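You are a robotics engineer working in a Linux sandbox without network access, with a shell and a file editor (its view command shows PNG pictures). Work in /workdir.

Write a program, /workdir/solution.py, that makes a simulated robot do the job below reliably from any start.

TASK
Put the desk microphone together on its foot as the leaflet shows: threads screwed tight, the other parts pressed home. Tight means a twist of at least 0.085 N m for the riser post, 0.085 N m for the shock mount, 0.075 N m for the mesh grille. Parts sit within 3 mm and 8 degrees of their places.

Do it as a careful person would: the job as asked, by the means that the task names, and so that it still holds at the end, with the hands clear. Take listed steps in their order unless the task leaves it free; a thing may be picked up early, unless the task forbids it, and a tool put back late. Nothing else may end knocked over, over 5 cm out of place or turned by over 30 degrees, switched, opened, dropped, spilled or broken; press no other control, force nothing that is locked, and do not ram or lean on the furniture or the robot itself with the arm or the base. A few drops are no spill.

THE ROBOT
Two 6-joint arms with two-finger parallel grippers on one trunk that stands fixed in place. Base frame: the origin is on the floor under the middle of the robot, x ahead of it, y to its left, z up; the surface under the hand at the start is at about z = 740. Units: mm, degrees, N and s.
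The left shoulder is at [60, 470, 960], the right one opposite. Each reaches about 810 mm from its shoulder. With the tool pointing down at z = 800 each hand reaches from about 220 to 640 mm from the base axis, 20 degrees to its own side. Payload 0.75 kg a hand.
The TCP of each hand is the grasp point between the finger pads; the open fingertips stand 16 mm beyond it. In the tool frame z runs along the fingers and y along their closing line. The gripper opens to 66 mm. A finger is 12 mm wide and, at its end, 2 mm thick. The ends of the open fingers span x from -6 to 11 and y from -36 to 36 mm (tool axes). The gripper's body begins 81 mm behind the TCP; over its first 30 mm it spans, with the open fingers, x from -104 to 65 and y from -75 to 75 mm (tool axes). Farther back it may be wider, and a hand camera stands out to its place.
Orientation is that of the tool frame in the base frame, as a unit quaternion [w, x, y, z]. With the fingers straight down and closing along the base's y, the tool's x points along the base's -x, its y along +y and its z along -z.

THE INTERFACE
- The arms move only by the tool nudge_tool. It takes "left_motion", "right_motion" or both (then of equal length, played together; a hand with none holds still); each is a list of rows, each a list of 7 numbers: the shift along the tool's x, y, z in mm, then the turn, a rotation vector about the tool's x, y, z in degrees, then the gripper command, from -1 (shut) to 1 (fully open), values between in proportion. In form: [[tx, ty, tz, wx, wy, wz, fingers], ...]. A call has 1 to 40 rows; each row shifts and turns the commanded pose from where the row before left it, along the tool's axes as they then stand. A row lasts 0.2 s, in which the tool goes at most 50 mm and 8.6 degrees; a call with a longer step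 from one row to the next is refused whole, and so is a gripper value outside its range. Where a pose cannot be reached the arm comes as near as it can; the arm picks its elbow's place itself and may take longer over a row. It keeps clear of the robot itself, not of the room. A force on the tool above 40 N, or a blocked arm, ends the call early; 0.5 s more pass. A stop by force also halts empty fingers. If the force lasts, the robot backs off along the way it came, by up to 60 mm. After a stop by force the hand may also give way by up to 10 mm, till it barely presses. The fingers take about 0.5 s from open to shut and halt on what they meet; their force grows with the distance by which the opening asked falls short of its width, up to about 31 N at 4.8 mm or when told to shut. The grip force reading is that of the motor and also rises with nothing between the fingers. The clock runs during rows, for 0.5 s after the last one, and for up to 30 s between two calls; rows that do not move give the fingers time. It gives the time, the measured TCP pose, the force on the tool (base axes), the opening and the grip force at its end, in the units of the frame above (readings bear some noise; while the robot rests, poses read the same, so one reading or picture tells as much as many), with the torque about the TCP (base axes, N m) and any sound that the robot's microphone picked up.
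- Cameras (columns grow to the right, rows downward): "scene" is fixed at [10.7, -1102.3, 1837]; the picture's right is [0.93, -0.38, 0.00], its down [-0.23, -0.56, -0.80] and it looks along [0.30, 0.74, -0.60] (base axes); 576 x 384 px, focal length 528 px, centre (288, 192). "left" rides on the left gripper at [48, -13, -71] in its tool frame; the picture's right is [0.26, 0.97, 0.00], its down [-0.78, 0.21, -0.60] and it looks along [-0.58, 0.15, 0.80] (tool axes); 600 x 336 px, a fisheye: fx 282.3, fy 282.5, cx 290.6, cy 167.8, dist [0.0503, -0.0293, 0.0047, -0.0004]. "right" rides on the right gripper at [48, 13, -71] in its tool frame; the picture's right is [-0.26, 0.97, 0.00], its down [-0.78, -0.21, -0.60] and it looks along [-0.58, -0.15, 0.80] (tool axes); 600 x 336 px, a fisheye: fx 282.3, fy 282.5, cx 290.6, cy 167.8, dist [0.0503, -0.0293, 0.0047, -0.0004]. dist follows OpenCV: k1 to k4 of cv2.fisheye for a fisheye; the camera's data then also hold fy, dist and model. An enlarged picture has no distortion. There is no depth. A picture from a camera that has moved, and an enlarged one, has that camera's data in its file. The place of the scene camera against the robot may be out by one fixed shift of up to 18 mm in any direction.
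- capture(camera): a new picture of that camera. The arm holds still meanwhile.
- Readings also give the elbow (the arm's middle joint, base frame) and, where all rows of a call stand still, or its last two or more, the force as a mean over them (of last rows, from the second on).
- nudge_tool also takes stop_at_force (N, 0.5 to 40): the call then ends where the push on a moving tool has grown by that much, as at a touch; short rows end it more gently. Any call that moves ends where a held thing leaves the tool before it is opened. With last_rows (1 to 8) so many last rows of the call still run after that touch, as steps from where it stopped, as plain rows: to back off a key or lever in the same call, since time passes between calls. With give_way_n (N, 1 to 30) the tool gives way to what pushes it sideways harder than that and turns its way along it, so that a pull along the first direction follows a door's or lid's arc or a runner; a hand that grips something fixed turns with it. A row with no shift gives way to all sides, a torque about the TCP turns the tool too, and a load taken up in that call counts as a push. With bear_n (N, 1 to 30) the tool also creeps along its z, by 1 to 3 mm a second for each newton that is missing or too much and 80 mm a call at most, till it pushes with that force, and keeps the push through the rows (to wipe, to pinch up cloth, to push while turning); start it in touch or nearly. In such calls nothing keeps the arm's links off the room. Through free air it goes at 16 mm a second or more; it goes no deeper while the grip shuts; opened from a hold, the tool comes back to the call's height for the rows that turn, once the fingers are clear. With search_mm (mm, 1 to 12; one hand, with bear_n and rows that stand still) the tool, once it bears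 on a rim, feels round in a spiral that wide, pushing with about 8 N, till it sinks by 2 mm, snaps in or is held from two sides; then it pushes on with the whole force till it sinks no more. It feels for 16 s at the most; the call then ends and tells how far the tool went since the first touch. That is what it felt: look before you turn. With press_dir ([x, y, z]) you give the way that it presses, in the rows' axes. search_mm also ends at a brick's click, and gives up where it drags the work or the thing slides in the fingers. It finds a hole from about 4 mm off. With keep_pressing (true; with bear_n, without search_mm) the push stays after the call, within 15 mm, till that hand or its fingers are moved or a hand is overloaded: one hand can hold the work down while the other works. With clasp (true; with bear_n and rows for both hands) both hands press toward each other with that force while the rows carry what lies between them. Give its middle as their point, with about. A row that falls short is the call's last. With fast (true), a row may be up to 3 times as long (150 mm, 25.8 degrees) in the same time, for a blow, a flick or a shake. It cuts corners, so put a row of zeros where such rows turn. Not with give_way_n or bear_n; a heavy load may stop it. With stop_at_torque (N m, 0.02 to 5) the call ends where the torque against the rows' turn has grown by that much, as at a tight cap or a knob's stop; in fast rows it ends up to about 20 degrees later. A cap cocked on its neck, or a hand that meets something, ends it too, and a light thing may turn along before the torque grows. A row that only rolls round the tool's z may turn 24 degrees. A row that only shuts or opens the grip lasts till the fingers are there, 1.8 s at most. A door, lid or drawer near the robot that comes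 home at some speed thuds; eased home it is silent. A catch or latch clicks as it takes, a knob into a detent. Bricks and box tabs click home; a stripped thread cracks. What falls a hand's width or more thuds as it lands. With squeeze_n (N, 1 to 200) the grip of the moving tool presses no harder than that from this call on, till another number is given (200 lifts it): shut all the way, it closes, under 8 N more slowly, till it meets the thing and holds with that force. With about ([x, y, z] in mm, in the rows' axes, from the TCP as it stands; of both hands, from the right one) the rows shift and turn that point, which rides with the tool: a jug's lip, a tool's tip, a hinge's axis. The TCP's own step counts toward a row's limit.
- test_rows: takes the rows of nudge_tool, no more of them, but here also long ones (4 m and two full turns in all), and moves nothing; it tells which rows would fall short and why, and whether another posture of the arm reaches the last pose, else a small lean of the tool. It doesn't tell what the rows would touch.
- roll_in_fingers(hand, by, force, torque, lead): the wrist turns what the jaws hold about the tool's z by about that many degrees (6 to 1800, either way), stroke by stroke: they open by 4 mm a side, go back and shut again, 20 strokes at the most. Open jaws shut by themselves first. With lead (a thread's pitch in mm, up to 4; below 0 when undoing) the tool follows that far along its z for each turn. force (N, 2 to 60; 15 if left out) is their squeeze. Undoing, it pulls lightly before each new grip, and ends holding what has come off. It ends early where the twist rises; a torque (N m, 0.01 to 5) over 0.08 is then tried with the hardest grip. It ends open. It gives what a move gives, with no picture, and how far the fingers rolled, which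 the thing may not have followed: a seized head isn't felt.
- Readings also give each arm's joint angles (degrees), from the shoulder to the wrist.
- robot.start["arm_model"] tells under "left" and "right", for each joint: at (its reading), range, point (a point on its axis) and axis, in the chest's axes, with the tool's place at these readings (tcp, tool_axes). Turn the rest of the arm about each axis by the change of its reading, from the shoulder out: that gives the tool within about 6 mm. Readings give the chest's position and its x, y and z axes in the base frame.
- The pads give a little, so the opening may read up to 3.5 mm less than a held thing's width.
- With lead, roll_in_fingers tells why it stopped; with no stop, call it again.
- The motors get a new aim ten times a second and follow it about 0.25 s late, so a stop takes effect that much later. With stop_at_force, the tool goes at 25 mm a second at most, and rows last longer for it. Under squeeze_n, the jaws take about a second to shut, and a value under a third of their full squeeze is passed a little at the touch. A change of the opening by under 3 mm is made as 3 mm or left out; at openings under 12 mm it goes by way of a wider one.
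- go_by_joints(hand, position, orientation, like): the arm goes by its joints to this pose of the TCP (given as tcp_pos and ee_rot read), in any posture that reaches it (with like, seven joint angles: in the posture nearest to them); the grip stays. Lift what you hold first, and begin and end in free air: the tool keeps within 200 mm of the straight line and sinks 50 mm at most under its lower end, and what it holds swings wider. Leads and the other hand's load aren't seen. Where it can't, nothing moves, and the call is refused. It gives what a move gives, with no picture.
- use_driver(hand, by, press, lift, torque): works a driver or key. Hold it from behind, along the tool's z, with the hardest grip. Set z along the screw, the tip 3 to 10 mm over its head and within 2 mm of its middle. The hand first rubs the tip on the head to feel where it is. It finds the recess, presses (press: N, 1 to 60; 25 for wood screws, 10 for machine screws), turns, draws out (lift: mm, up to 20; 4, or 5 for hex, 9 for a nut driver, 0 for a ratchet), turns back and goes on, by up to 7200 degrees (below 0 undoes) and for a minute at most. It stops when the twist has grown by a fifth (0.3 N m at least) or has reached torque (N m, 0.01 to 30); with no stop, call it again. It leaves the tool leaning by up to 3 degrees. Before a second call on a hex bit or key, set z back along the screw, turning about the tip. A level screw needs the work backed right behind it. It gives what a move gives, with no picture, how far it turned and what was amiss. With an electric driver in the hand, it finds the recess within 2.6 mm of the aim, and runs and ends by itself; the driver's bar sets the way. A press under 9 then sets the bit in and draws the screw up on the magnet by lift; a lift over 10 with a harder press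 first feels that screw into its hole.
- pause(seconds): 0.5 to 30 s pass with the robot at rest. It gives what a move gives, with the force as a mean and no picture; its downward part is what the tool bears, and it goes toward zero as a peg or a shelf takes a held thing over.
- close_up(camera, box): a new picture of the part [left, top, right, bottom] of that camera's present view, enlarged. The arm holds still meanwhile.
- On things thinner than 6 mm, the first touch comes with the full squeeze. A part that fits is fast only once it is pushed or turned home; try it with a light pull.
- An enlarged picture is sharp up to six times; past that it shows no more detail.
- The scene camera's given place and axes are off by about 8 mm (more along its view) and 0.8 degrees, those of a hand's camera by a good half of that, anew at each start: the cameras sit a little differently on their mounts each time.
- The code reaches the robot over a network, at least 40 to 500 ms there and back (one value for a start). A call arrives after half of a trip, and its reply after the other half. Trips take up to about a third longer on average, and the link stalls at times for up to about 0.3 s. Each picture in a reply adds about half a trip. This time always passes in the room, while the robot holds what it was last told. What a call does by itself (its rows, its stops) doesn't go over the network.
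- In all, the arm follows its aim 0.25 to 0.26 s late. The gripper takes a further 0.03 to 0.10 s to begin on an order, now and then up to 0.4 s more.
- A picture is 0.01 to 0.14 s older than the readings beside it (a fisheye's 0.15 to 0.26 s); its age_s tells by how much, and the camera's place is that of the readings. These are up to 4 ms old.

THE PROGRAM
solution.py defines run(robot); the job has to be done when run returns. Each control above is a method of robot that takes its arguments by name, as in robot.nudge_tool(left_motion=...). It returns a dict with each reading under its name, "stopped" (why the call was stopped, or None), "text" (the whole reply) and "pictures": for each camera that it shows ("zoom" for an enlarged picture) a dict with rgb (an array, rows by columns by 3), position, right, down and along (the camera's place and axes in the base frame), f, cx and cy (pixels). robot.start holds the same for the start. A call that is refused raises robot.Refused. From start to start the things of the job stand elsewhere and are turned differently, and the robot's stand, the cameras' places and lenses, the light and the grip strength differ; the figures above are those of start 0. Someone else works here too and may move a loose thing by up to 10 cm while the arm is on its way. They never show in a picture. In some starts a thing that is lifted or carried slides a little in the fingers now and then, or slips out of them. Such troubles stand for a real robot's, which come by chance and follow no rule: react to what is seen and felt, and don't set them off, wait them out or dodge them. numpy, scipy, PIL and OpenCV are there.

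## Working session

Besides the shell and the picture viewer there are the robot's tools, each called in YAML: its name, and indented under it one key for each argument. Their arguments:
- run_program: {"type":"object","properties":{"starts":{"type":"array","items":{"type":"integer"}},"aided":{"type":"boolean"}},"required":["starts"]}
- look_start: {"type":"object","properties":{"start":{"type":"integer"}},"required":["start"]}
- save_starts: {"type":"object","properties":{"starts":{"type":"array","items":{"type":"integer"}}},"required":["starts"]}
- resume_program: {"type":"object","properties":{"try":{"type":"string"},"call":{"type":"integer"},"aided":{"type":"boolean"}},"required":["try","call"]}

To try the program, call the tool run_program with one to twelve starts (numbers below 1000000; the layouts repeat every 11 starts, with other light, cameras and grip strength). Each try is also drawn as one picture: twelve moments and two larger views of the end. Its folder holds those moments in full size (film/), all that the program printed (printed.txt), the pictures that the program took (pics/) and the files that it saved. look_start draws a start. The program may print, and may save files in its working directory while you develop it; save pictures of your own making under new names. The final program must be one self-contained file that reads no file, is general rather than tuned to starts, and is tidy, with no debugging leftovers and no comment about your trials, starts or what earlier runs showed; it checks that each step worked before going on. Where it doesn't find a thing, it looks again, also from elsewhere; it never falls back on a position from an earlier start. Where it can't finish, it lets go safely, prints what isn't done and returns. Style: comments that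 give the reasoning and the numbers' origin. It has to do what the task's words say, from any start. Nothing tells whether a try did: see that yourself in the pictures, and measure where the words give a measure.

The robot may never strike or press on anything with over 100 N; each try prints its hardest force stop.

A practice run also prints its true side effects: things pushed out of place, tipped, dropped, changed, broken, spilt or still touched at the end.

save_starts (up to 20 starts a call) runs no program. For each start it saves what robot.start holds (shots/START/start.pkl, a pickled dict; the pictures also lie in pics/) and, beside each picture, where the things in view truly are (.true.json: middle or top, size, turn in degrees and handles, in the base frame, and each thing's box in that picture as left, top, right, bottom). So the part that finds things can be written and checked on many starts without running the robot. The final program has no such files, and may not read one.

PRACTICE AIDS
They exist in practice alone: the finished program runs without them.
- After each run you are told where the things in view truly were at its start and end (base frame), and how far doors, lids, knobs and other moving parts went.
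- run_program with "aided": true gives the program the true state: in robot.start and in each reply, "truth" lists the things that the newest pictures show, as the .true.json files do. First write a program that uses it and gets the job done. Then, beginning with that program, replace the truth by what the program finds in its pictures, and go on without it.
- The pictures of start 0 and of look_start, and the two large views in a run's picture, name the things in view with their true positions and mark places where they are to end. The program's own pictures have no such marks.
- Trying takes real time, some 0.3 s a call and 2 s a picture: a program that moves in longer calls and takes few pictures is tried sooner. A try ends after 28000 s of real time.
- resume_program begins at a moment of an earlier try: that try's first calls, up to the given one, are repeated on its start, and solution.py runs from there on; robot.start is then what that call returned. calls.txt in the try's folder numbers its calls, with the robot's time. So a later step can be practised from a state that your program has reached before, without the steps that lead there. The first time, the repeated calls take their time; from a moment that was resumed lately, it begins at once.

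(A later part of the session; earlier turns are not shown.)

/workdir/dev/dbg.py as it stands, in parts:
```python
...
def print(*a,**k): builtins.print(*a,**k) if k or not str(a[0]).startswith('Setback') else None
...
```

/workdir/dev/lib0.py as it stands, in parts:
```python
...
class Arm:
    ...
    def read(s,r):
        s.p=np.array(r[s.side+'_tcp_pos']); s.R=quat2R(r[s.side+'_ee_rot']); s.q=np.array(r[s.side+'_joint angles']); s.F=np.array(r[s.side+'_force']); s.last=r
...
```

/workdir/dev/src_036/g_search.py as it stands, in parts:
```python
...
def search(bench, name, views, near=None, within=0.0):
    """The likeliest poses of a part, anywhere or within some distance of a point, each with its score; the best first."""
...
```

```bash
cd /workdir; for s in 72 71; do echo == $s; awk '$1>=118 && $1<=330' runs/037_start$s/dbg.txt | cut -c1-215 | head -52; done; cat /tmp/v.py
```

```text
== 72
 121  39 study riser 0.89 0.49 [ 334.84 -179.61  740.2 ] [0. 0. 1.] 100 <338 -180 766 y-59 t0>
 121  39 take riser right [ 46.84  29.82 107.36  -0.1   42.89  -2.79] 0.0 [ 0.  0. 27.]
 123  40   confirm riser 0.35 [ 0.06  0.3  -0.79] [-0.  0.  1.]
 127  40   at [-0.33  2.17  1.07] [-0.1 -0.3  4.1]
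 128  40   width 18.9
 131  41   in hand riser [0.68, 0.22, 0.54, 0.35, 0.32, 0.24, 0.11, 0.24, 0.2, 0.18, 0.68] [1.41 0.28 2.94] [ 0.01  0.   -1.  ] was [1.59 0.   2.44] [ 0.01  0.   -1.  ] 18.9
 138  44   confirm foot 0.52 [0.59 0.41 0.07] [0.01 0.   1.  ]
 142  44   hover 18.0 [-0.15  0.02 -0.  ] [62.1  47.53 64.76  0.5  68.09  3.  ]
 146  44   hover 14 [ 0.66 -0.11  1.49] [62.4  48.09 64.8  -0.05 67.64  2.19]
 146  44 STATE hover_riser 146
 147  44   down [-0.41  2.17 10.9 ] F [-1.4 -1.7 11.8] Tz -0.01 w 18.9 <312 5 796 y-49 t1> <313 2 756 y35 t0>
 148  45   in hand riser [0.74, 0.22, 0.48, 0.33, 0.29, 0.24, 0.24, 0.29, 0.34, 0.24, 0.74] [1.24 0.39 2.87] [-0.02  0.   -1.  ] was [1.41 0.28 2.94] [ 0.01  0.   -1.  ] 18.9
 148  45   sunk? [-0.82  2.74 11.03] F [-1.4 -1.7 11.8] Tz -0.01 w 18.9 <312 5 796 y-49 t1> <313 2 756 y35 t0>
 150  45   searched [3.18 3.62 3.3 ] F [ 0.3  1.9 -1.3] Tz -0.01 w 18.9 <318 8 790 y-45 t17> <313 2 756 y35 t0>
 151  46   in hand riser [0.37, 0.3, 0.31, 0.28, 0.2, 0.2, 0.26, 0.29, 0.31, 0.29, 0.57] [-0.75  0.62  0.51] [-0.27  0.   -0.96] was [1.24 0.39 2.87] [-0.02  0.   -1.  ] 18.9
 151  46   sunk? [0.59 0.47 6.8 ] F [ 0.3  1.9 -1.3] Tz -0.01 w 18.9 <318 8 790 y-45 t17> <313 2 756 y35 t0>
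 155  47   confirm riser 0.13 [-0.02  0.28 -0.29] [ 0.01 -0.    1.  ]
 155  47 TROUBLE the riser is not where it was
 162  49 study foot 0.98 0.57 [308.47   3.55 739.13] [0. 0. 1.] -55 <313 3 756 y35 t0>
 162  49 STATE begin_riser 162
 166  51 check riser 0.19 [0.13 1.38 8.28] 0.6 foot [309.22   3.59 739.32] <318 8 790 y-45 t17> <313 3 756 y35 t0> 0.1
 166  51 TROUBLE the riser is not to be seen on the microphone
 171  53 study foot 1.03 0.56 [308.71   2.75 738.89] [0.01 0.   1.  ] -54 <313 3 756 y35 t0>
 171  53 STATE begin_riser 171
 175  55 study riser 0.18 0.17 [427.75   1.59 746.84] [ 0.04  1.   -0.04] 117 <318 8 790 y-45 t17>
 187  61   searched riser 75 0.9 [311.03   8.62 781.57] <318 8 790 y-45 t17>
 191  63 study riser 0.98 0.69 [308.22   3.39 763.91] [0.16 0.24 0.96] -78 <318 8 790 y-45 t17>
 216  75   searched riser inf 0.58 [707.21  21.56 770.74] <318 8 790 y-45 t17>
 219  76 study riser 0.81 0.49 [711.57  19.69 762.08] [-0.64  0.5   0.58] -112 <318 8 790 y-45 t17>
 219  76 TROUBLE the riser is not to be found
 245  88 found foot 1.04 [308.04   3.44 747.94] [0.03 0.01 1.  ] <313 3 756 y35 t0>
 245  88 found foam 0.96 [ 537.99 -333.88  767.79] [-0.05 -0.01  1.  ] <541 -337 770 y-153 t0>
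 245  88 found filter 1.09 [ 647.23 -202.25  763.88] [ 0.   -1.   -0.01] <650 -176 765 y-1 t90>
 245  88 found mount 1.14 [476.5  162.46 770.34] [-0.01 -0.03  1.  ] <482 160 767 y145 t0>
 245  88 found body 0.94 [638.44  11.41 765.99] [-0.55  0.84 -0.02] <643 7 767 y-147 t90>
 245  88 found capsule 1.02 [ 573.02 -205.87  767.49] [-0.05 -0.02  1.  ] <577 -209 763 y-11 t0>
 245  88 found grille 0.93 [ 442.76 -272.87  767.61] [0.88 0.47 0.02] <447 -274 768 y120 t90>
 245  88 found riser 0.6 [709.02  18.18 768.44] [ 0.57 -0.19 -0.8 ] <318 8 790 y-45 t17>
 250  90 study foot 1.13 0.64 [308.6    3.55 739.38] [0.01 0.   1.  ] -55 <313 3 756 y35 t0>
 250  90 STATE begin_riser 250
 252  91 study riser 0.81 0.48 [712.59  20.5  761.87] [-0.64  0.48  0.6 ] -119 <318 8 790 y-45 t17>
 264  97   searched riser 75 0.86 [311.23   7.4  781.95] <318 8 790 y-45 t17>
 268  99 study riser 0.81 0.67 [308.89   3.54 764.41] [0.15 0.24 0.96] -98 <318 8 790 y-45 t17>
 293 111   searched riser inf 0.52 [574.63  60.5  771.39] <318 8 790 y-45 t17>
 298 113 study riser 0.28 0.16 [573.49  56.47 758.29] [ 0.93 -0.26  0.27] 111 <318 8 790 y-45 t17>
 298 113 TROUBLE the riser is not to be found
 303 115 study foot 1.15 0.61 [308.14   3.5  739.2 ] [ 0.01 -0.01  1.  ] -54 <313 3 756 y35 t0>
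 303 115 STATE begin_riser 303
 305 116 study riser 0.81 0.48 [715.    18.93 759.53] [-0.64  0.48  0.6 ] -102 <318 8 790 y-45 t17>
 311 119   searched riser 160 0.52 [706.23  12.76 769.3 ] <318 8 790 y-45 t17>
 313 120 study riser 0.69 0.3 [692.21   9.45 793.88] [ 0.51  0.22 -0.83] -109 <318 8 790 y-45 t17>
 319 123   searched riser 75 0.72 [311.5    7.4  781.06] <318 8 790 y-45 t17>
== 71
 122  39 study riser 0.86 0.47 [335.06 192.93 738.33] [-0. -0.  1.] 94 <341 194 766 y-103 t0>
 122  39 take riser left [ 45.46  28.61 109.83  -0.09  41.56  -0.42] 0.0 [ 0.  0. 27.]
 124  40   confirm riser 0.33 [ 0.06 -0.24 -0.91] [-0. -0.  1.]
 126  40   at [-1.19 -0.03 -0.37] [ 1.3 -1.3  4. ]
 127  40   width 18.6
 130  41   in hand riser [0.73, 0.3, 0.53, 0.28, 0.36, 0.32, 0.18, 0.29, 0.23, 0.24, 0.73] [ 4.15 -0.71  4.45] [-0.01 -0.   -1.  ] was [4.15 0.   3.45] [-0.  0. -1.] 18.6
 137  44   confirm foot 0.54 [ 0.05  0.28 -0.06] [ 0.01 -0.01  1.  ]
 142  44   hover 18.0 [ 0.28  0.09 -1.35] [62.65 45.83 67.7   0.08 66.    3.11]
 147  44   hover 14 [ 0.62 -0.04  0.25] [62.66 46.33 67.9   0.1  65.36  3.8 ]
 147  44 STATE hover_riser 147
 148  44   down [ 2.15 -5.05  9.39] F [-0.1  0.8  9.2] Tz -0.05 w 18.9 <311 -3 795 y-119 t8> <308 3 756 y37 t0>
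 149  45   in hand riser [0.45, 0.41, 0.36, 0.3, 0.27, 0.26, 0.28, 0.53, 0.71, 0.2, 0.71] [ 3.06 -0.74  3.49] [-0.18 -0.01 -0.98] was [ 4.15 -0.71  4.45] [-0.01 -0.   -1.  ] 18.9
 149  45   sunk? [ 1.06 -2.81 10.65] F [-0.1  0.8  9.2] Tz -0.05 w 18.9 <311 -3 795 y-119 t8> <308 3 756 y37 t0>
 151  45   searched [ 1.77 -2.71  4.88] F [-0.4 -0.9 -0.1] Tz 0.06 w 18.9 <313 -5 789 y-124 t22> <308 3 756 y37 t0>
 152  46   in hand riser [0.41, 0.43, 0.32, 0.35, 0.32, 0.24, 0.36, 0.37, 0.6, 0.31, 0.6] [ 1.29 -0.81  3.38] [-0.39 -0.   -0.92] was [ 3.06 -0.74  3.49] [-0.18 -0.01 -0.98] 18.9
 152  46   sunk? [0.32 0.21 6.47] F [-0.4 -0.9 -0.1] Tz 0.06 w 18.9 <313 -5 790 y-124 t22> <308 3 756 y37 t0>
 156  47   confirm riser 0.1 [-0.93  1.13  0.31] [ 0.01 -0.01  1.  ]
 156  47 TROUBLE the riser is not where it was
 162  49 study foot 0.97 0.46 [302.49   1.77 739.32] [ 0.01 -0.02  1.  ] -53 <308 3 756 y37 t0>
 162  49 STATE begin_riser 162
 166  51 check riser 0.21 [ 0.27 -1.31  8.31] 1.6 foot [302.7    1.46 738.82] <312 -5 790 y-125 t20> <308 3 756 y37 t0> 0.36
 166  51 TROUBLE the riser is not to be seen on the microphone
 171  53 study foot 1.02 0.56 [302.65   1.86 738.28] [ 0.01 -0.    1.  ] -53 <308 3 756 y37 t0>
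 171  53 STATE begin_riser 171
 175  55 study riser 0.22 0.06 [391.8   18.96 804.28] [-0.61  0.02 -0.79] -89 <312 -5 790 y-125 t20>
 187  61   searched riser 75 0.55 [305.39  -2.28 781.22] <312 -5 790 y-125 t20>
 192  63 study riser 0.8 0.63 [303.62   0.92 765.23] [ 0.16 -0.3   0.94] -94 <312 -5 790 y-125 t20>
 218  75 TROUBLE the riser is not to be found
 244  87 found foot 0.91 [303.73   1.07 747.65] [-0.01  0.03  1.  ] <308 3 756 y37 t0>
 244  87 found foam 0.95 [ 417.42 -160.37  771.43] [-0.2  -0.01  0.98] <421 -159 775 y120 t12>
 244  87 found filter 1.0 [640.11 -78.24 762.35] [ 0.02 -1.   -0.03] <643 -48 765 y0 t90>
 244  87 found mount 1.21 [463.13 254.25 773.7 ] [0.05 0.01 1.  ] <471 256 767 y-42 t0>
 244  87 found body 0.94 [659.61 228.11 765.85] [0.94 0.33 0.03] <664 230 767 y110 t90>
 244  87 found capsule 0.98 [476.22 176.02 766.43] [ 0.04 -0.03  1.  ] <483 177 763 y-126 t0>
 244  87 found grille 0.9 [ 541.21 -123.55  768.41] [ 0.91  0.42 -0.02] <549 -122 768 y115 t90>
 244  87 found riser 0.43 [ 700.27 -152.45  770.36] [ 0.45 -0.21 -0.87] <312 -5 790 y-125 t20>
 248  89 study foot 1.02 0.46 [302.38   0.96 738.03] [ 0.02 -0.01  1.  ] -53 <308 3 756 y37 t0>
 248  89 STATE begin_riser 248
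 253  91 study riser 0.39 0.16 [ 693.33 -138.3   766.22] [0.15 0.08 0.98] -88 <312 -5 790 y-125 t20>
 266  97   searched riser 75 0.66 [304.66  -3.6  779.62] <312 -5 790 y-125 t20>
 271  99 study riser 0.82 0.65 [303.79   0.7  765.09] [ 0.16 -0.3   0.94] -88 <312 -5 790 y-125 t20>
 296 111 TROUBLE the riser is not to be found
 301 113 study foot 1.04 0.44 [302.8    1.12 737.84] [ 0.02 -0.01  1.  ] -53 <308 3 756 y37 t0>
 301 113 STATE begin_riser 301
 306 115 study riser 0.53 0.3 [ 684.19 -139.41  791.98] [ 0.68 -0.29 -0.67] -109 <312 -5 790 y-125 t20>
 319 121   searched riser 75 0.66 [305.2   -2.97 780.6 ] <312 -5 790 y-125 t20>
 324 123 study riser 0.7 0.33 [303.79   4.85 759.31] [ 0.19 -0.28  0.94] 119 <312 -5 790 y-125 t20>
 324 123 take riser right [54.92 43.4  79.16 23.08 52.57 91.87] 0.8 [ 0.  0. 27.]
 326 124   confirm riser 0.26 [-0.67  0.14 -0.13] [ 0.2  -0.27  0.94]
 328 124   at [0.5  1.36 0.11] [-5.5 -9.   2.2]
 329 124   width 18.9
import sys,glob,cv2
sys.path.insert(0,'/workdir/dev')
from util import *
ims=[]
for a in sys.argv[2:]:
    d,ns=a.split(':'); fs=sorted(glob.glob(f'/workdir/runs/{d}/pics/*zoom.png'),key=lambda f:int(f.split('/')[-1].split('_')[0]))
    for n in ns.split(','):
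        im=cv2.resize(cv2.imread(fs[int(n)-1]),(400,400),interpolation=cv2.INTER_AREA); cv2.putText(im,d[-2:]+':'+n,(5,20),0,0.7,(0,0,255),2); ims.append(im)
sheet(ims,int(sys.argv[1]))
```

```bash
cd /workdir; p(){ echo == $1; awk -v a=$2 -v b=$3 '$1>=a && $1<=b' runs/037_start$1/dbg.txt | grep -v -E "found|STATE|hover" | cut -c1-200; }; p 68 505 645; p 74 415 490; p 73 150 245
```

```text
== 68
 505 114   press 4 0.8 [0.   0.   7.08] F [ 4.37 -9.56 11.66] Tz 0.01 w 37.0 <297 -11 850 y-69 t0> <297 -11 756 y31 t0>
 506 114   press 9 0.8 [0.   0.   7.08] F [ 1.06 -2.72 12.41] Tz -0.03 w 37.0 <297 -11 850 y-69 t0> <297 -11 756 y31 t0>
 507 114   press 14 0.8 [0.   0.   7.08] F [-0.01 -1.19 11.45] Tz -0.02 w 37.0 <297 -11 850 y-69 t0> <297 -11 756 y31 t0>
 508 114   press 19 0.8 [0.   0.   7.08] F [-0.01 -1.9  14.68] Tz -0.02 w 37.0 <297 -11 850 y-69 t0> <297 -11 756 y31 t0>
 509 114   press 24 0.7 [0.   0.   7.08] F [-1.12  1.77 15.91] Tz 0.04 w 37.0 <297 -11 850 y-69 t0> <297 -11 756 y31 t0>
 510 114   press 29 -0.3 [0.   0.   7.08] F [ 1.41 -2.91 21.18] Tz -0.06 w 37.0 <297 -11 849 y-69 t0> <297 -11 756 y31 t0> heard: snap
 517 116 check body 0.72 [-0.01  0.29  0.01] 0.2 foot [298.39 -13.66 740.59] <297 -11 849 y-69 t0> <297 -11 756 y31 t0> 0.91
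 521 118 study capsule 1.06 0.64 [568.92  67.1  747.21] [-0.01  0.    1.  ] 83 <567 67 763 y174 t0>
 521 118 take capsule left [38.75 56.74 59.99 -2.4  32.91  3.81] 0.3 [ 0.  0. 20.]
 523 119   confirm capsule 0.67 [-1.15  0.34  0.55] [-0.01  0.    1.  ]
 525 119   at [-0.63 -1.89  0.4 ] [-13.   11.8   2.3]
 526 119   width 23.8
 529 120   in hand capsule [0.56, 0.34, 0.2, 0.21, 0.13, 0.07, 0.13, 0.34, 0.49, 0.44, 0.56] [ 1.76 -0.24 -2.52] [-0.47 -0.01 -0.88] was [ 3.    0.   -2.26] [-0.5   0.   -0.87] 23.8
 533 120 put capsule [  31.04   34.12  109.13   45.4    41.3  -115.18] [-0.96  0.77 -0.45] [-7.2  3.   8.6]
 534 120 TROUBLE the left arm was stopped: stopped in row 1 (left hand): the force on the tool passed its limit at 40 N (the readings are from after the stop); the commanded pose is now the measured o
 541 122 study foot 1.14 0.63 [299.17 -11.5  741.08] [-0. -0.  1.] -59 <297 -11 756 y31 t0>
 546 124 study capsule 1.13 0.73 [367.96 179.75 739.53] [0. 0. 1.] 95 <368 181 755 y102 t0>
 546 124 take capsule left [ 43.08  33.51 101.92   0.4   44.49   7.7 ] 0.0 [ 0.  0. 20.]
 548 125   confirm capsule 0.85 [-0.01  0.1  -0.07] [0.01 0.   1.  ]
 550 125   at [ 0.69  1.05 -0.02] [ 3.1 -1.6  3.5]
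 551 125   width 24.5
 553 125 FALL capsule [298.57 -11.9  906.48]
 555 125 TROUBLE let fall
 563 127 study foot 1.05 0.56 [298.89 -11.67 740.95] [ 0. -0.  1.] -58 <297 -11 756 y31 t0>
 567 129 check capsule 0.12 [-1.05  1.11 -1.02] 1.0 foot [298.48 -11.29 740.28] <293 -19 896 y96 t38> <297 -11 756 y31 t0> 0.1
 567 129 TROUBLE the capsule is not to be seen on the microphone
 598 143 study foot 1.11 0.64 [298.79 -11.65 741.44] [-0. -0.  1.] -59 <297 -11 756 y31 t0>
 603 145 study capsule 0.29 0.32 [575.22 180.61 728.58] [ 0.01 -0.01  1.  ] -69 <293 -19 896 y96 t38>
== 74
 418  99 study body 1.16 0.7 [441.74 122.59 748.1 ] [-0. -0.  1.] 94 <440 120 783 y63 t0>
 418  99 take body left [42.46 44.34 72.67 -0.28 62.92  6.26] 0.0 [ 0.  0. 45.]
 420 100   confirm body 0.68 [ 0.39 -0.1  -0.27] [-0. -0.  1.]
 422 100   at [-0.49  1.82  0.09] [ 1.2 -0.6  4. ]
 423 100   width 36.9
 426 101   in hand body [0.84, 0.5, 0.42, 0.37, 0.39, 0.46, 0.33, 0.49, 0.4, 0.31, 0.84] [3.79 0.45 3.21] [-0.  0. -1.] was [4.16 0.   3.48] [-0. -0. -1.] 36.9
 427 101 FALL body [299.28  14.52 852.03]
 429 101 TROUBLE let fall
 436 103 study foot 1.03 0.6 [297.98  14.52 739.93] [-0. -0.  1.] -69 <296 13 756 y21 t0>
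 440 105 check body 0.2 [ 0.34 -0.91 11.71] 1.0 foot [297.73  14.99 740.11] <300 15 852 y52 t10> <296 13 756 y21 t0> 0.36
 440 105 TROUBLE the body is not to be seen on the microphone
 445 107 study foot 0.99 0.57 [297.86  15.26 740.1 ] [-0. -0.  1.] -66 <296 13 756 y21 t0>
 449 109 study body 0.37 0.14 [378.18 -12.92 758.12] [-0.3   0.19  0.94] 116 <300 15 852 y52 t10>
== 73
 154  49   confirm foot 0.53 [-0.07  0.04 -0.05] [-0.01 -0.01  1.  ]
 155  49 FALL riser [312.85 -10.06 799.82]
 157  49 TROUBLE let fall
 163  51 study foot 1.01 0.45 [305.81   3.49 740.62] [ 0.   -0.01  1.  ] -53 <304 2 756 y38 t0>
 168  53 study riser 0.78 0.32 [306.84  -8.56 763.87] [ 0.59 -0.69  0.43] 87 <322 -29 778 y94 t49>
 169  53 take riser left [61.1  63.66 39.53  3.01 83.02 10.04] 0.4 [ 0.  0. 27.]
 171  54   confirm riser 0.25 [ 1.96 -0.46  0.24] [ 0.56 -0.71  0.43]
 176  54   at [-0.68  1.67 -4.42] [ 3.  -4.5  2.7]
 177  54   width 18.9
 179  54 TROUBLE the left arm was stopped: stopped in row 5 (left hand): the force on the tool passed its limit at 40 N (the readings are from after the stop); the commanded pose is now the measured o
 182  55   in hand riser [0.68, 0.47, 0.55, 0.39, 0.27, 0.24, 0.32, 0.38, 0.52, 0.69, 0.69] [4.69 0.78 0.83] [-0.78 -0.   -0.62] was [4.38 0.   1.53] [-0.85  0.   -0.52] 18.9
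 183  55 FALL riser [306.98  16.91 793.33]
 185  55 TROUBLE let fall
 192  57 study foot 1.08 0.52 [308.21  20.49 740.56] [ 0.01 -0.01  1.  ] -39 <306 19 756 y51 t0>
 196  59 check riser 0.13 [ 0.49 -1.13  3.7 ] 1.3 foot [308.02  20.64 740.81] <127 -125 56 y170 t90> <306 19 756 y51 t0> 0.37
 196  59 TROUBLE the riser is not to be seen on the microphone
 201  61 study foot 1.22 0.61 [308.08  20.74 740.99] [-0.   -0.01  1.  ] -39 <306 19 756 y51 t0>
 205  63 study riser 0.25 0.17 [377.61  27.71 805.84] [-0.07  0.03 -1.  ] -77 <127 -125 56 y170 t90>
```

```bash
cd /workdir; python3 - <<'E'
import glob,re
for d in sorted(glob.glob('runs/02[567]_*')+glob.glob('runs/03[67]_*')):
    L=open(d+'/dbg.txt').read().split('\n'); name=None
    for i,l in enumerate(L):
        m=re.search(r'STATE hover_(\w+)',l)
        if m: name=m[1]
        if re.search(r'^\s*\d+\s+\d+\s+searched \[',l):
            dn=[x for x in L[:i] if ' down ' in x][-1]
            f=lambda x:(re.search(r'\[[^\]]*\]',x)[0],re.findall(r'<[^>]*>',x))
            nx=[x for x in L[i+1:i+4] if 'sunk?' in x]
            print(d[5:8],d[-2:],name,f(dn)[0],*f(dn)[1],'->',*f(l)[1][:1],nx and f(nx[0])[0],'|',re.sub(r'\s+',' ',L[i+3])[7:40])
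E
```

```text
025 22 riser [-0.96  1.78 11.31] <306 6 796 y17 t2> <308 4 756 y30 t0> -> <307 0 789 y17 t7> [] |  confirm riser 0.69 [-1.03 -0.95 
025 22 grille [2.46 0.69 6.1 ] <305 4 909 y-47 t4> <303 2 756 y28 t0> -> <302 -3 907 y-47 t2> [] | 4 confirm grille 0.52 [ 0.75 -0.3
025 23 grille [2.34 0.71 8.79] <301 11 911 y-14 t3> <298 10 756 y29 t0> -> <299 11 906 y-16 t1> [] | 3 confirm grille 0.21 [ 0.4 -1.04
025 24 body [-0.08 -0.62 12.67] <307 6 862 y-30 t1> <307 7 756 y32 t0> -> <308 6 851 y-32 t1> [] |  press 4 0.7 [0. 0. 1.23] F [ 2.2
025 25 mount [ 3.25 -3.92 11.23] <304 4 829 y117 t5> <302 7 756 y37 t0> -> <302 7 822 y117 t0> [] |  confirm mount 0.78 [ 0.42 0.73 -
025 26 grille [1.36 4.1  5.92] <310 7 910 y-169 t2> <308 4 756 y28 t0> -> <310 6 906 y-167 t1> [] | 7 confirm grille 0.49 [ 1.54 -0.8
025 27 mount [ 0.56 -4.88 11.22] <303 2 829 y-44 t4> <304 7 756 y37 t0> -> <303 8 822 y-45 t0> [] |  confirm mount 0.65 [-1.77 -0.73 
025 27 grille [2.26 0.54 6.34] <302 7 910 y-69 t1> <300 7 756 y31 t0> -> <303 10 907 y-76 t1> [] | 0 confirm grille 0.47 [ 1.64 -0.9
025 28 capsule [0.27 3.07 9.35] <307 11 900 y-9 t1> <306 7 756 y32 t0> -> <306 6 895 y-9 t1> [] |  press 4 3.4 [0. 0. 4.16] F [ 2.7
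025 29 mount [ 1.98 -3.   11.56] <306 1 829 y-114 t3> <304 3 756 y37 t0> -> <304 3 822 y-113 t0> [] |  confirm mount 0.8 [-0.43 -0.13 -
025 31 mount [ 0.   -0.82  9.61] <305 -8 822 y-104 t0> <305 -8 756 y39 t0> -> <305 1 822 y-103 t0> [] |  TROUBLE the foot is not where it
025 32 capsule [-0.6   4.02  9.03] <299 20 900 y87 t0> <300 17 756 y23 t0> -> <300 16 895 y88 t2> [] | 2 press 4 3.8 [0. 0. 3.8] F [-0.0
025 32 grille [ 0.52  0.75 10.14] <295 19 910 y174 t2> <300 17 756 y23 t0> -> <294 18 910 y176 t3> [] | 0 hover 33.19999999999999 [ 0.14 
025 32 grille [0.88 0.75 6.06] <300 17 906 y174 t0> <300 17 756 y23 t0> -> <299 19 906 y170 t1> [] | 2 in hand grille [0.47, 0.24, 0.1
026 33 grille [ 0.43 -0.9   7.27] <307 12 908 y-146 t11> <301 5 756 y28 t0> -> <302 17 911 y-148 t14> [-0.57  8.    4.49] | 5 in hand grille [0.6, 0.18, 0.13
026 33 grille [-1.16 -0.54  1.96] <307 8 910 y-4 t10> <299 6 756 y26 t0> -> <307 8 908 y-3 t11> [7.45 0.01 2.54] | 0 in hand grille [0.58, 0.16, 0.4
026 35 grille [0.25 0.91 2.24] <307 6 913 y-133 t13> <302 6 756 y17 t0> -> <300 9 906 y-136 t0> [-3.49  4.07  2.77] | 3 confirm grille 0.25 [0.46 2.58 
026 35 filter [ 0.95  0.14 14.26] <313 -38 868 y-167 t1> <300 9 756 y15 t0> -> <314 -39 855 y-166 t1> [ 0.65 -0.07  1.68] | 8 press 4 0.2 [0. 0. 1.68] F [-3.
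026 36 mount [ 3.   -3.31 11.05] <308 5 829 y158 t5> <305 8 756 y37 t0> -> <305 7 822 y161 t0> [-0.15 -0.31  4.52] |  confirm mount 0.78 [0.36 0.59 0.
026 36 grille [0.4  2.13 7.08] <304 11 910 y-166 t1> <305 9 756 y25 t0> -> <305 10 906 y-165 t1> [0.07 0.27 3.97] | 6 confirm grille 0.45 [0.5 0. 0.5
026 36 filter [ 1.62 -0.09 14.4 ] <326 -36 868 y-156 t0> <305 9 756 y24 t0> -> <326 -40 855 y-156 t1> [0.17 1.12 1.66] | 2 press 4 0.4 [0. 0. 1.66] F [-5.
026 37 riser [ 1.06 -2.15 10.1 ] <308 -3 795 y1 t2> <307 -1 756 y36 t0> -> <306 1 789 y2 t0> [-0.59  1.33  3.6 ] |  confirm riser 0.56 [-0.93 2.66 0
026 37 filter [-0.46  2.17 15.72] <330 -35 870 y-149 t1> <305 6 756 y32 t0> -> <332 -37 854 y-148 t0> [0.88 1.38 1.21] | 8 press 4 0.2 [0. 0. 1.21] F [-7.
026 38 body [ 0.78 -1.3  11.91] <302 10 862 y-104 t0> <302 11 756 y21 t0> -> <302 10 849 y-104 t1> [-0.02  0.55 -0.08] |  check body 0.5 [-0.1 0.67 -0.32]
026 38 capsule [ 1.07 -0.82  7.61] <303 10 899 y-136 t1> <302 10 756 y21 t0> -> <302 11 896 y-136 t3> [-0.28  0.57  5.23] |  press 4 4.0 [0. 0. 5.23] F [ 2.9
026 38 grille [-2.5   1.02  9.55] <302 11 906 y45 t0> <302 10 756 y21 t0> -> <301 12 906 y47 t0> [9.39 3.54 3.43] | 6 in hand grille [0.63, 0.24, 0.1
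026 39 riser [ 0.28 -0.33 11.14] <312 -2 796 y-66 t1> <311 -1 756 y34 t0> -> <309 -4 789 y-66 t0> [-1.67 -2.75  4.05] |  confirm riser 0.25 [ 0.25 -1.79 
026 39 mount [ 2.92 -3.84 11.27] <311 -6 829 y123 t5> <309 -3 756 y34 t0> -> <310 -3 822 y124 t0> [0.05 0.03 4.75] |  confirm mount 0.8 [0.39 0.46 0.0
026 39 capsule [1.4  1.1  7.02] <310 -1 899 y16 t2> <308 -2 756 y30 t0> -> <309 -1 891 y15 t4> [-0.25  0.41 -0.52] | 4 check capsule 0.74 [-0.05 -0.17
026 39 grille [2.   0.82 6.58] <311 -1 910 y106 t1> <309 -2 756 y30 t0> -> <307 -5 907 y102 t1> [-0.53 -1.72 -1.17] | 8 confirm grille 0.39 [ 0.99 -0.3
026 39 filter [ 1.07  0.43 15.7 ] <337 -44 869 y-152 t0> <310 -3 756 y29 t0> -> <334 -46 855 y-150 t1> [0.23 1.26 1.75] | 2 press 4 1.6 [0. 0. 1.75] F [-10
026 40 grille [-7.16  5.56 -3.23] <299 5 910 y36 t0> <300 5 756 y36 t0> -> <301 6 906 y37 t0> [-5.64  5.61  1.18] | 0 in hand grille [0.6, 0.25, 0.32
026 40 filter [ 0.23  1.42 16.04] <324 -23 868 y-138 t9> <300 5 756 y36 t0> -> <322 -27 863 y-139 t7> [-2.02 -2.8  11.26] | 2 press 4 9.7 [ 0. 0. 11.26] F [ 
026 41 filter [ 3.09  0.79 17.48] <328 -28 868 y-148 t1> <300 12 756 y32 t0> -> <328 -33 855 y-148 t2> [0.17 0.33 2.71] | 6 press 4 1.0 [0. 0. 2.71] F [-2.
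026 42 body [ 1.11 -2.02 13.3 ] <304 -11 863 y42 t0> <304 -10 756 y37 t0> -> <304 -10 851 y42 t1> [ 0.5  -1.13  1.33] |  press 4 1.1 [0. 0. 1.33] F [-4.6
026 43 mount [ 3.2  -5.11 10.93] <309 1 828 y-158 t8> <307 5 756 y33 t0> -> <307 4 822 y-163 t0> [-0.09 -0.61  4.52] |  confirm mount 0.78 [ 0.3 -0.34 0
026 43 grille [ 1.01  1.17 15.59] <304 11 911 y56 t4> <305 6 756 y29 t0> -> <300 10 908 y55 t9> [-1.68  0.85  7.91] | 0 confirm grille 0.21 [0.81 1.47 
026 43 filter [-0.06  0.72 15.57] <328 -34 869 y-152 t1> <305 6 756 y29 t0> -> <329 -31 858 y-152 t4> [ 1.37 -1.64  5.25] | 8 press 4 1.5 [0. 0. 5.25] F [-7.
027 44 capsule [ 0.41 -0.49  8.71] <302 3 899 y-121 t0> <301 4 756 y31 t0> -> <300 8 900 y-121 t3> [-1.21  4.37  9.8 ] |  in hand capsule [0.98, 0.47, 0.8
027 44 grille [ 2.02 -0.11  6.61] <304 4 910 y-15 t2> <302 4 756 y31 t0> -> <300 0 907 y-18 t1> [-1.28 -3.69  5.34] | 2 confirm grille 0.67 [ 1.64 -0.8
027 45 filter [ 0.75  0.18 13.51] <311 -33 866 y-155 t1> <290 12 756 y25 t0> -> <312 -33 854 y-156 t0> [0.27 5.15 1.14] | 6 press 4 1.5 [0. 0. 1.14] F [-7.
027 47 capsule [ 1.07 -0.21  6.67] <301 19 897 y54 t0> <301 18 756 y17 t0> -> <301 18 891 y54 t1> [ 0.09 -0.1   0.56] | 2 press 4 0.4 [0. 0. 0.56] F [ 0.
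027 47 grille [0.36 1.13 5.53] <301 19 906 y74 t0> <301 18 756 y17 t0> -> <301 19 906 y75 t0> [-0.52  0.99  4.76] | 7 confirm grille 0.75 [0.42 0.68 
027 47 filter [ 1.01 -0.73 13.26] <317 -29 866 y-162 t0> <301 19 756 y17 t0> -> <316 -29 854 y-163 t0> [0.23 0.46 1.33] | 3 press 4 1.4 [0. 0. 1.33] F [-3.
027 48 mount [ 2.46 -4.53 10.92] <306 1 829 y47 t5> <305 4 756 y35 t0> -> <306 3 823 y46 t4> [-0.21 -0.08  6.08] |  confirm mount 0.79 [ 0.1 0.09 -1
027 49 riser [-0.01 -3.77 11.06] <307 1 796 y-115 t3> <308 4 756 y38 t0> -> <312 -5 795 y-124 t11> [ 2.11 -5.18 10.44] |  in hand riser [0.77, 0.27, 0.3, 
027 49 mount [ 2.43 -5.6  10.86] <303 11 829 y-65 t6> <302 15 756 y33 t0> -> <302 15 822 y-65 t0> [-0.23  0.64  4.74] |  confirm mount 0.79 [ 1.15 1.12 -
027 49 capsule [ 0.77 -0.23  6.18] <295 17 897 y172 t1> <295 17 756 y26 t0> -> <295 17 893 y171 t2> [0.1  0.24 2.25] | 1 press 4 1.9 [0. 0. 2.25] F [ 0.
027 49 grille [1.09 0.59 4.61] <295 17 906 y-47 t0> <295 17 756 y26 t0> -> <295 18 906 y-46 t0> [0.24 0.05 5.36] | 4 confirm grille 0.76 [ 1.47 -0.1
027 51 mount [ 1.62 -3.36 11.37] <303 2 829 y-80 t3> <303 5 756 y39 t0> -> <303 5 822 y-77 t0> [-0.27  0.53  4.74] |  confirm mount 0.75 [-0.9 0.59 -0
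027 51 filter [ 0.14  0.81 14.04] <324 -33 866 y-146 t1> <297 7 756 y33 t0> -> <325 -35 854 y-146 t0> [-1.46  4.82  1.2 ] | 4 press 4 1.7 [0. 0. 1.2] F [-9.3
027 52 body [ 0.32 -0.58 12.46] <302 3 862 y13 t0> <302 4 756 y29 t0> -> <302 4 849 y13 t0> [ 0.33  0.24 -0.2 ] |  check body 0.68 [ 0. 0.01 -0.08]
027 52 capsule [ 0.49 -1.24  7.79] <302 2 899 y76 t2> <302 4 756 y29 t0> -> <302 4 894 y76 t1> [ 0.13 -0.32  3.03] |  press 4 2.9 [0. 0. 3.03] F [ 1.6
027 52 filter [ 1.6  -0.64 13.81] <328 -40 868 y-151 t1> <302 4 756 y29 t0> -> <327 -46 855 y-151 t4> [-0.43  2.41  2.04] | 4 press 4 1.4 [0. 0. 2.04] F [-5.
027 53 mount [ 3.47 -4.36 11.3 ] <307 -11 829 y-112 t6> <304 -8 756 y40 t0> -> <304 -8 822 y-107 t0> [-0.96 -1.07  4.51] |  confirm mount 0.81 [-1.04 -0.19 
027 53 body [ 1.22 -1.69 13.07] <303 -8 863 y48 t1> <302 -7 756 y33 t0> -> <303 -8 851 y48 t2> [ 0.26 -0.55  1.41] |  press 4 0.2 [0. 0. 1.41] F [ 2.6
027 53 grille [0.82 1.28 7.34] <305 -6 910 y-22 t2> <302 -7 756 y33 t0> -> <302 -7 906 y-18 t0> [-3.2  -0.43  3.54] | 7 confirm grille 0.61 [-0.79 -1.2
027 53 filter [ 0.92  2.46 15.63] <325 -38 866 y-149 t9> <303 -8 756 y33 t0> -> <325 -38 859 y-148 t9> [1.7  0.06 8.38] | 2 press 4 7.6 [0. 0. 8.38] F [ -9
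027 54 capsule [1.36 0.43 6.28] <305 8 897 y140 t1> <304 7 756 y23 t0> -> <304 6 895 y140 t1> [-0.26 -0.45  4.45] | 8 press 4 4.3 [0. 0. 4.45] F [-1.
027 54 grille [ 0.42 -0.51  5.33] <305 8 906 y134 t0> <304 7 756 y23 t0> -> <304 8 906 y134 t0> [-0.89  0.36  5.58] | 7 confirm grille 0.72 [-0.01 0.12
027 54 filter [ 0.57  0.18 14.22] <323 -38 867 y-156 t1> <304 8 756 y23 t0> -> <324 -39 854 y-157 t0> [-0.01 -0.67 -0.12] | 2 press 4 -0.0 [0. 0. 0.] F [-6.0
027 55 capsule [0.4  0.59 7.03] <293 2 898 y-132 t3> <292 2 756 y34 t0> -> <293 2 893 y-133 t3> [0.06 0.59 2.62] | 4 press 4 2.6 [0. 0. 2.62] F [-0.
027 55 grille [0.63 1.71 6.06] <294 6 909 y-63 t6> <292 2 756 y34 t0> -> <293 2 906 y-72 t0> [ 0.13 -0.3   1.14] | 7 confirm grille 0.63 [0.34 0.28 
027 55 filter [ 0.26  1.36 15.4 ] <323 -38 870 y-145 t3> <292 3 756 y33 t0> -> <315 -30 851 y-145 t3> [-9.46 13.44 -2.04] | 2 in hand filter [0.75, 0.39, 0.4
027 55 filter [ 1.69  2.   22.46] <324 -37 870 y-145 t3> <292 3 756 y34 t0> -> <324 -42 837 y-144 t8> [ 13.8  -16.79 -14.27] | 8 in hand filter [0.78, 0.43, 0.5
027 55 filter [ 2.4   1.07 15.36] <323 -35 870 y-145 t2> <293 3 756 y34 t0> -> <319 -31 869 y-146 t8> [10.76 -4.23 17.25] | 3 TROUBLE the filter doesn't go o
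027 55 filter [ 1.14 -1.42 13.69] <321 -38 868 y-147 t0> <293 3 756 y34 t0> -> <321 -38 854 y-148 t0> [-0.19  2.2   1.35] | 6 press 4 -0.1 [0. 0. 1.35] F [-7
036 56 riser [ 2.61 -1.87 11.72] <301 0 796 y-125 t2> <298 3 756 y38 t0> -> <300 0 789 y-122 t7> [ 0.02 -0.11  5.24] |  confirm riser 0.59 [-0.82 0.81 -
036 56 mount [ 0.97 -4.4  11.38] <296 1 829 y15 t5> <296 5 756 y37 t0> -> <299 2 826 y15 t12> [ 2.16 -0.38  9.76] |  in hand mount [0.75, 0.25, 0.35,
036 56 mount [ 0.15 -1.66 12.12] <296 3 829 y14 t1> <296 5 756 y37 t0> -> <296 5 822 y14 t0> [-0.45  0.33  4.76] |  confirm mount 0.8 [-0.25 -0.22 -
036 56 capsule [-0.95  2.16  7.24] <296 7 899 y69 t1> <296 5 756 y28 t0> -> <296 5 894 y70 t1> [0.51 0.13 2.09] | 7 press 4 1.8 [0. 0. 2.09] F [ 1.
036 56 grille [1.9  2.12 5.43] <299 7 910 y-172 t4> <296 5 756 y28 t0> -> <297 5 906 y-165 t0> [ 0.26 -0.42  2.38] | 6 confirm grille 0.63 [ 1.1 -1.9 
036 56 filter [ 0.19  1.79 17.19] <320 -40 870 y-154 t2> <297 4 756 y27 t0> -> <310 -32 864 y-154 t8> [ 2.92 -4.38 12.57] | 9 press 4 7.8 [ 0. 0. 12.57] F [ 
036 57 mount [ 3.73 -5.15 11.73] <304 2 828 y73 t6> <302 6 756 y36 t0> -> <302 6 823 y75 t3> [-0.3   0.43  6.37] |  confirm mount 0.79 [-0.13 0.27 -
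036 57 capsule [ 1.71 -1.39  7.65] <303 5 899 y-106 t1> <301 7 756 y34 t0> -> <301 7 892 y-106 t3> [0.08 0.09 1.59] | 1 press 4 1.5 [0. 0. 1.59] F [ 0.
036 57 grille [0.72 3.61 6.75] <303 12 909 y43 t8> <301 6 756 y34 t0> -> <303 11 907 y45 t2> [1.33 3.25 5.14] | 0 confirm grille 0.74 [ 0.73 1.23
036 57 filter [-0.    1.87 16.22] <329 -31 870 y-148 t1> <301 7 756 y33 t0> -> <321 -23 851 y-148 t0> [-7.66 11.75 -1.79] | 7 in hand filter [0.66, 0.6, 0.62
036 57 filter [ 1.39  1.13 15.52] <330 -31 869 y-149 t0> <301 8 756 y33 t0> -> <328 -37 855 y-149 t2> [-0.18  0.99  2.01] | 2 press 4 1.0 [0. 0. 2.01] F [-8.
036 58 riser [ 3.04 -3.87  9.53] <305 -4 794 y-120 t10> <302 0 756 y37 t0> -> <302 2 789 y-122 t0> [0.28 0.74 3.27] |  confirm riser 0.47 [-0.07 2.63 0
036 58 mount [ 1.34 -5.55 11.31] <299 6 829 y114 t5> <299 10 756 y36 t0> -> <299 10 822 y112 t0> [ 0.2  -0.57  4.57] |  confirm mount 0.75 [-0.45 0.74 0
036 58 body [ 1.05 -0.98 13.01] <296 14 862 y-103 t1> <296 15 756 y22 t0> -> <298 14 851 y-104 t4> [ 1.79 -1.96  1.89] |  press 4 1.6 [0. 0. 1.89] F [ 1.3
036 58 capsule [ 0.67 -0.08  5.74] <296 14 897 y50 t0> <296 15 756 y22 t0> -> <296 15 891 y51 t0> [-0.02  0.27  0.54] | 7 check capsule 0.59 [-0.19 0.3 -
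036 59 mount [ 3.4  -3.8  11.83] <313 -4 829 y67 t4> <310 -1 756 y37 t0> -> <310 -1 822 y68 t0> [-0.05  0.12  5.15] |  confirm mount 0.76 [ 0.42 -0.37 
036 59 body [ 1.32 -1.44 13.92] <311 -3 863 y11 t1> <310 -1 756 y31 t0> -> <311 -2 851 y11 t2> [ 1.9  -1.59  1.46] |  press 4 0.5 [0. 0. 1.46] F [ 2.2
036 59 capsule [0.32 0.02 8.  ] <311 -2 899 y46 t0> <310 -1 756 y31 t0> -> <311 -2 893 y46 t1> [-0.3   0.13  1.93] |  press 4 1.6 [0. 0. 1.93] F [ 2.8
036 59 grille [0.64 1.07 6.64] <312 -1 910 y119 t3> <310 -1 756 y31 t0> -> <311 -1 906 y114 t0> [-0.66  0.14  2.88] | 8 confirm grille 0.62 [0.57 0.48 
036 59 filter [ 0.32  0.35 15.4 ] <337 -44 868 y-150 t1> <310 -1 756 y31 t0> -> <338 -48 855 y-151 t2> [-1.08  4.28  1.92] | 1 press 4 1.6 [0. 0. 1.92] F [-8.
036 60 riser [-0.32 -1.12 11.95] <306 3 796 y-176 t1> <307 4 756 y38 t0> -> <307 4 789 y-176 t0> [ 0.3  -0.09  3.75] |  confirm riser 0.59 [ 1.06 1.64 -
036 60 capsule [ 1.04 -0.69  6.03] <297 16 897 y174 t1> <297 16 756 y24 t0> -> <297 16 892 y174 t1> [ 0.12 -0.11  1.51] | 4 press 4 1.3 [0. 0. 1.51] F [-0.
036 60 grille [0.21 0.96 5.47] <297 16 906 y-31 t0> <297 16 756 y24 t0> -> <296 14 906 y-31 t1> [-1.12 -2.12  4.29] | 7 confirm grille 0.65 [0.91 0.17 
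036 60 filter [-0.33  1.47 14.62] <316 -28 868 y-157 t1> <297 16 756 y24 t0> -> <317 -29 855 y-158 t1> [1.15 0.8  1.45] | 0 press 4 1.4 [0. 0. 1.45] F [-3.
036 61 riser [-0.47  3.64 10.89] <313 6 796 y156 t1> <313 4 756 y34 t0> -> <312 2 789 y158 t0> [-1.09 -1.47  3.44] |  confirm riser 0.67 [-1.89 -2.38 
036 61 grille [2.78 0.76 7.79] <305 4 910 y-48 t1> <302 3 756 y16 t0> -> <301 3 906 y-47 t0> [-0.38 -0.15  4.96] | 9 confirm grille 0.64 [ 1.05 -0.2
036 62 body [ 0.77 -1.71 13.43] <304 3 863 y4 t0> <303 4 756 y32 t0> -> <303 4 851 y4 t1> [ 0.58 -0.72  1.46] | 7 press 4 1.2 [0. 0. 1.46] F [ 1.
036 62 filter [ 0.2  -0.05 14.28] <327 -38 869 y-148 t0> <302 4 756 y33 t0> -> <329 -40 855 y-149 t1> [ 1.07 -0.03  1.42] | 1 press 4 -0.0 [0. 0. 1.42] F [ 0
036 63 riser [ 1.12 -3.22 10.09] <303 -1 796 y-30 t3> <302 3 756 y37 t0> -> <302 3 790 y-31 t0> [0.14 0.57 4.56] |  confirm riser 0.56 [-0.44 1.05 -
036 63 mount [ 3.69 -4.36 10.55] <304 2 829 y-105 t4> <301 6 756 y37 t0> -> <301 6 822 y-105 t0> [-0.84  1.47  4.33] |  confirm mount 0.79 [-0.35 0.05 0
036 63 capsule [-0.85 -1.06  7.73] <297 5 900 y113 t3> <298 6 756 y34 t0> -> <298 6 892 y113 t2> [-0.03 -0.08  1.22] | 6 press 4 0.8 [0. 0. 1.22] F [ 0.
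036 63 grille [ 0.25 -3.14  5.81] <298 3 910 y-16 t2> <298 6 756 y34 t0> -> <299 4 907 y-17 t6> [-0.31  0.33  4.39] | 5 confirm grille 0.67 [ 0.2 -1.02
036 63 filter [ 1.65 -0.2  14.51] <328 -35 869 y-148 t1> <298 6 756 y34 t0> -> <328 -40 855 y-148 t3> [ 0.5  -0.08  1.84] | 9 press 4 1.2 [0. 0. 1.84] F [-7.
036 64 riser [ 3.5  -1.63 10.03] <310 0 796 y-118 t4> <306 1 756 y39 t0> -> <306 1 789 y-121 t0> [-0.35 -0.08  3.38] |  confirm riser 0.57 [-0.69 0.58 0
036 64 mount [ 3.66 -4.17 10.69] <308 1 828 y-107 t6> <305 4 756 y38 t0> -> <305 4 822 y-106 t0> [-0.62 -0.85  4.59] |  confirm mount 0.8 [-0.32 -0.62 -
036 64 body [ 0.56 -1.3  12.25] <305 3 863 y-38 t0> <304 3 756 y37 t0> -> <304 3 851 y-34 t0> [-0.82  0.12  0.61] |  press 4 0.2 [0. 0. 0.61] F [ 2.6
036 64 grille [1.74 3.04 7.46] <306 7 910 y17 t3> <305 3 756 y37 t0> -> <306 2 906 y16 t0> [ 0.81 -1.66  4.12] | 4 confirm grille 0.7 [ 1.75 -1.25
036 64 filter [ 1.89  1.63 17.01] <332 -35 867 y-146 t2> <305 3 756 y35 t0> -> <333 -38 855 y-146 t1> [0.17 1.47 1.3 ] | 0 press 4 -0.3 [0. 0. 1.3] F [-4.
036 65 mount [ 3.53 -3.   11.95] <305 9 829 y-131 t5> <303 10 756 y34 t0> -> <303 10 822 y-132 t0> [-0.08  0.47  4.95] |  confirm mount 0.76 [0.94 0.98 0.
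036 65 capsule [0.58 1.35 6.67] <290 17 897 y36 t0> <290 16 756 y20 t0> -> <290 18 894 y36 t6> [-0.47  0.21  3.81] | 2 press 4 4.0 [0. 0. 3.81] F [-0.
036 65 grille [-1.18  1.83  8.62] <289 17 910 y138 t0> <290 16 756 y21 t0> -> <289 16 906 y137 t0> [-1.65  0.2   3.22] | 1 confirm grille 0.75 [-1.61 -0.1
036 65 filter [-2.07  0.26 15.63] <305 -29 869 y-158 t0> <289 17 756 y21 t0> -> <308 -31 854 y-159 t0> [0.31 0.27 1.38] | 9 press 4 1.3 [0. 0. 1.38] F [-2.
036 66 capsule [-0.36 -1.    6.69] <295 5 897 y-134 t0> <295 5 756 y29 t0> -> <295 5 892 y-135 t1> [-0.25 -0.13  2.05] |  press 4 2.2 [0. 0. 2.05] F [ 0.0
036 67 riser [ 2.42 -0.62 11.1 ] <302 3 796 y-127 t2> <300 3 756 y37 t0> -> <300 3 789 y-124 t0> [ 0.33 -0.61  3.16] |  confirm riser 0.48 [-0.04 1.15 0
036 67 grille [-1.15  3.02  7.66] <295 11 911 y120 t4> <297 8 756 y34 t0> -> <294 8 909 y113 t4> [-1.65  0.78  6.8 ] | 9 confirm grille 0.41 [-1.25 0.35
037 69 capsule [ 0.42 -2.96  7.89] <296 -7 899 y38 t0> <296 -4 756 y1 t0> -> <296 -5 891 y38 t0> [-0.21 -0.43  0.37] | 3 press 4 -0.1 [0. 0. 0.37] F [-0
037 69 filter [ 0.1   0.17 14.6 ] <328 -45 869 y-157 t0> <310 0 756 y23 t0> -> <330 -46 854 y-157 t0> [0.18 0.24 1.37] | 7 press 4 0.4 [0. 0. 1.37] F [-1.
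037 70 capsule [-0.17 -1.22  7.56] <311 7 898 y-19 t3> <312 8 756 y32 t0> -> <311 8 893 y-18 t1> [-0.69  0.14  2.73] | 6 press 4 2.8 [0. 0. 2.73] F [-3.
037 70 grille [-0.36  0.82  4.52] <312 8 906 y-75 t0> <312 7 756 y32 t0> -> <312 12 907 y-75 t2> [-0.16  4.16  5.41] | 1 confirm grille 0.77 [ 1.2 0.71 
037 71 riser [ 2.15 -5.05  9.39] <311 -3 795 y-119 t8> <308 3 756 y37 t0> -> <313 -5 789 y-124 t22> [0.32 0.21 6.47] |  confirm riser 0.1 [-0.93 1.13 0.
037 71 riser [0.7  1.12 6.92] <308 3 795 y-13 t3> <308 3 756 y37 t0> -> <308 1 789 y-14 t0> [-1.   -1.48  3.15] | 1 confirm riser 0.52 [-1.73 -1.26
037 71 mount [ 1.62 -3.35 10.84] <305 -4 829 y-94 t4> <304 -1 756 y38 t0> -> <304 -1 822 y-94 t0> [-0.33  0.58  4.44] | 6 confirm mount 0.77 [ 0.36 0.78 
037 71 body [ 0.62  0.59 12.75] <299 1 863 y10 t0> <298 -1 756 y22 t0> -> <298 0 851 y10 t1> [0.42 0.5  0.8 ] | 7 press 4 0.5 [0. 0. 0.8] F [-1.6
037 71 capsule [ 0.74 -1.46  7.72] <299 -2 899 y172 t1> <298 0 756 y22 t0> -> <298 -1 892 y172 t1> [ 0.45 -0.18  1.14] | 1 press 4 1.1 [0. 0. 1.14] F [ 0.
037 71 grille [0.68 1.32 6.39] <299 3 909 y-6 t3> <298 -1 756 y22 t0> -> <298 -1 906 y-12 t0> [-0.62 -0.7   3.89] | 4 confirm grille 0.74 [ 0.84 -0.0
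037 72 riser [-0.41  2.17 10.9 ] <312 5 796 y-49 t1> <313 2 756 y35 t0> -> <318 8 790 y-45 t17> [0.59 0.47 6.8 ] |  confirm riser 0.13 [-0.02 0.28 -
037 75 capsule [-0.22  0.25  6.71] <293 -13 897 y36 t1> <293 -12 756 y50 t0> -> <292 -8 894 y37 t1> [-1.84  4.59  3.77] | 7 press 4 3.0 [0. 0. 3.77] F [ 0.
037 75 grille [ 1.85 -1.8   5.66] <295 -16 908 y-50 t8> <292 -12 756 y50 t0> -> <292 -12 906 y-46 t0> [-1.13  1.34  4.61] | 6 confirm grille 0.64 [-0.9 -0.8 
037 75 filter [ 1.11  0.24 14.15] <330 -47 867 y-137 t1> <295 -12 756 y46 t0> -> <332 -48 854 y-137 t0> [1.32 2.31 1.42] | 0 press 4 1.4 [0. 0. 1.42] F [-11
037 76 riser [ 3.03 -2.25  9.25] <318 -5 795 y-106 t5> <316 -3 756 y29 t0> -> <317 -4 789 y-106 t7> [0.38 0.12 4.63] |  confirm riser 0.58 [ 0.4 1.03 -0
037 76 capsule [-0.14  0.73  7.05] <313 2 898 y82 t1> <312 2 756 y29 t0> -> <311 2 895 y81 t2> [-0.34 -0.    4.09] | 3 press 4 4.6 [0. 0. 4.09] F [-1.
037 76 grille [ 1.64 -2.25  5.77] <314 -3 908 y178 t10> <312 2 756 y29 t0> -> <315 -1 907 y175 t2> [ 2.45 -2.31  3.27] | 0 confirm grille 0.62 [-0.31 0.09
037 76 filter [ 0.33 -0.11 14.34] <338 -42 867 y-151 t1> <312 2 756 y29 t0> -> <338 -45 855 y-152 t2> [-0.19  2.88  2.39] | 5 press 4 2.3 [0. 0. 2.39] F [-8.
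037 77 riser [ 2.32  4.22 12.56] <307 7 796 y-22 t4> <305 3 756 y36 t0> -> <304 1 789 y-21 t0> [-0.22 -1.17  3.59] |  confirm riser 0.74 [-1.05 -1.28 
037 77 mount [ 0.48 -1.43  8.8 ] <304 1 826 y106 t6> <304 2 756 y36 t0> -> <304 2 822 y106 t0> [-0.15 -0.07  4.77] |  confirm mount 0.79 [-0.13 0.25 0
037 78 mount [ 1.48  4.13 10.66] <297 9 829 y33 t5> <297 7 756 y35 t0> -> <297 7 822 y33 t0> [ 0.28 -0.25  4.09] |  confirm mount 0.78 [ 0.23 -0.76 
037 79 mount [ 1.2  -3.78  7.46] <304 2 825 y77 t9> <303 4 756 y34 t0> -> <303 4 822 y75 t0> [0.25 0.16 5.09] |  confirm mount 0.8 [-0.67 0.19 0.
037 79 grille [1.47 2.54 7.03] <305 10 909 y-16 t6> <303 6 756 y27 t0> -> <306 11 908 y-17 t2> [2.16 4.25 6.94] | 2 confirm grille 0.78 [ 0.56 1.03
037 79 filter [ 1.71  2.21 15.68] <326 -35 868 y-154 t1> <303 7 756 y26 t0> -> <324 -36 855 y-155 t2> [ 0.45 -0.8   0.79] | 4 press 4 0.8 [0. 0. 0.79] F [-5.
```

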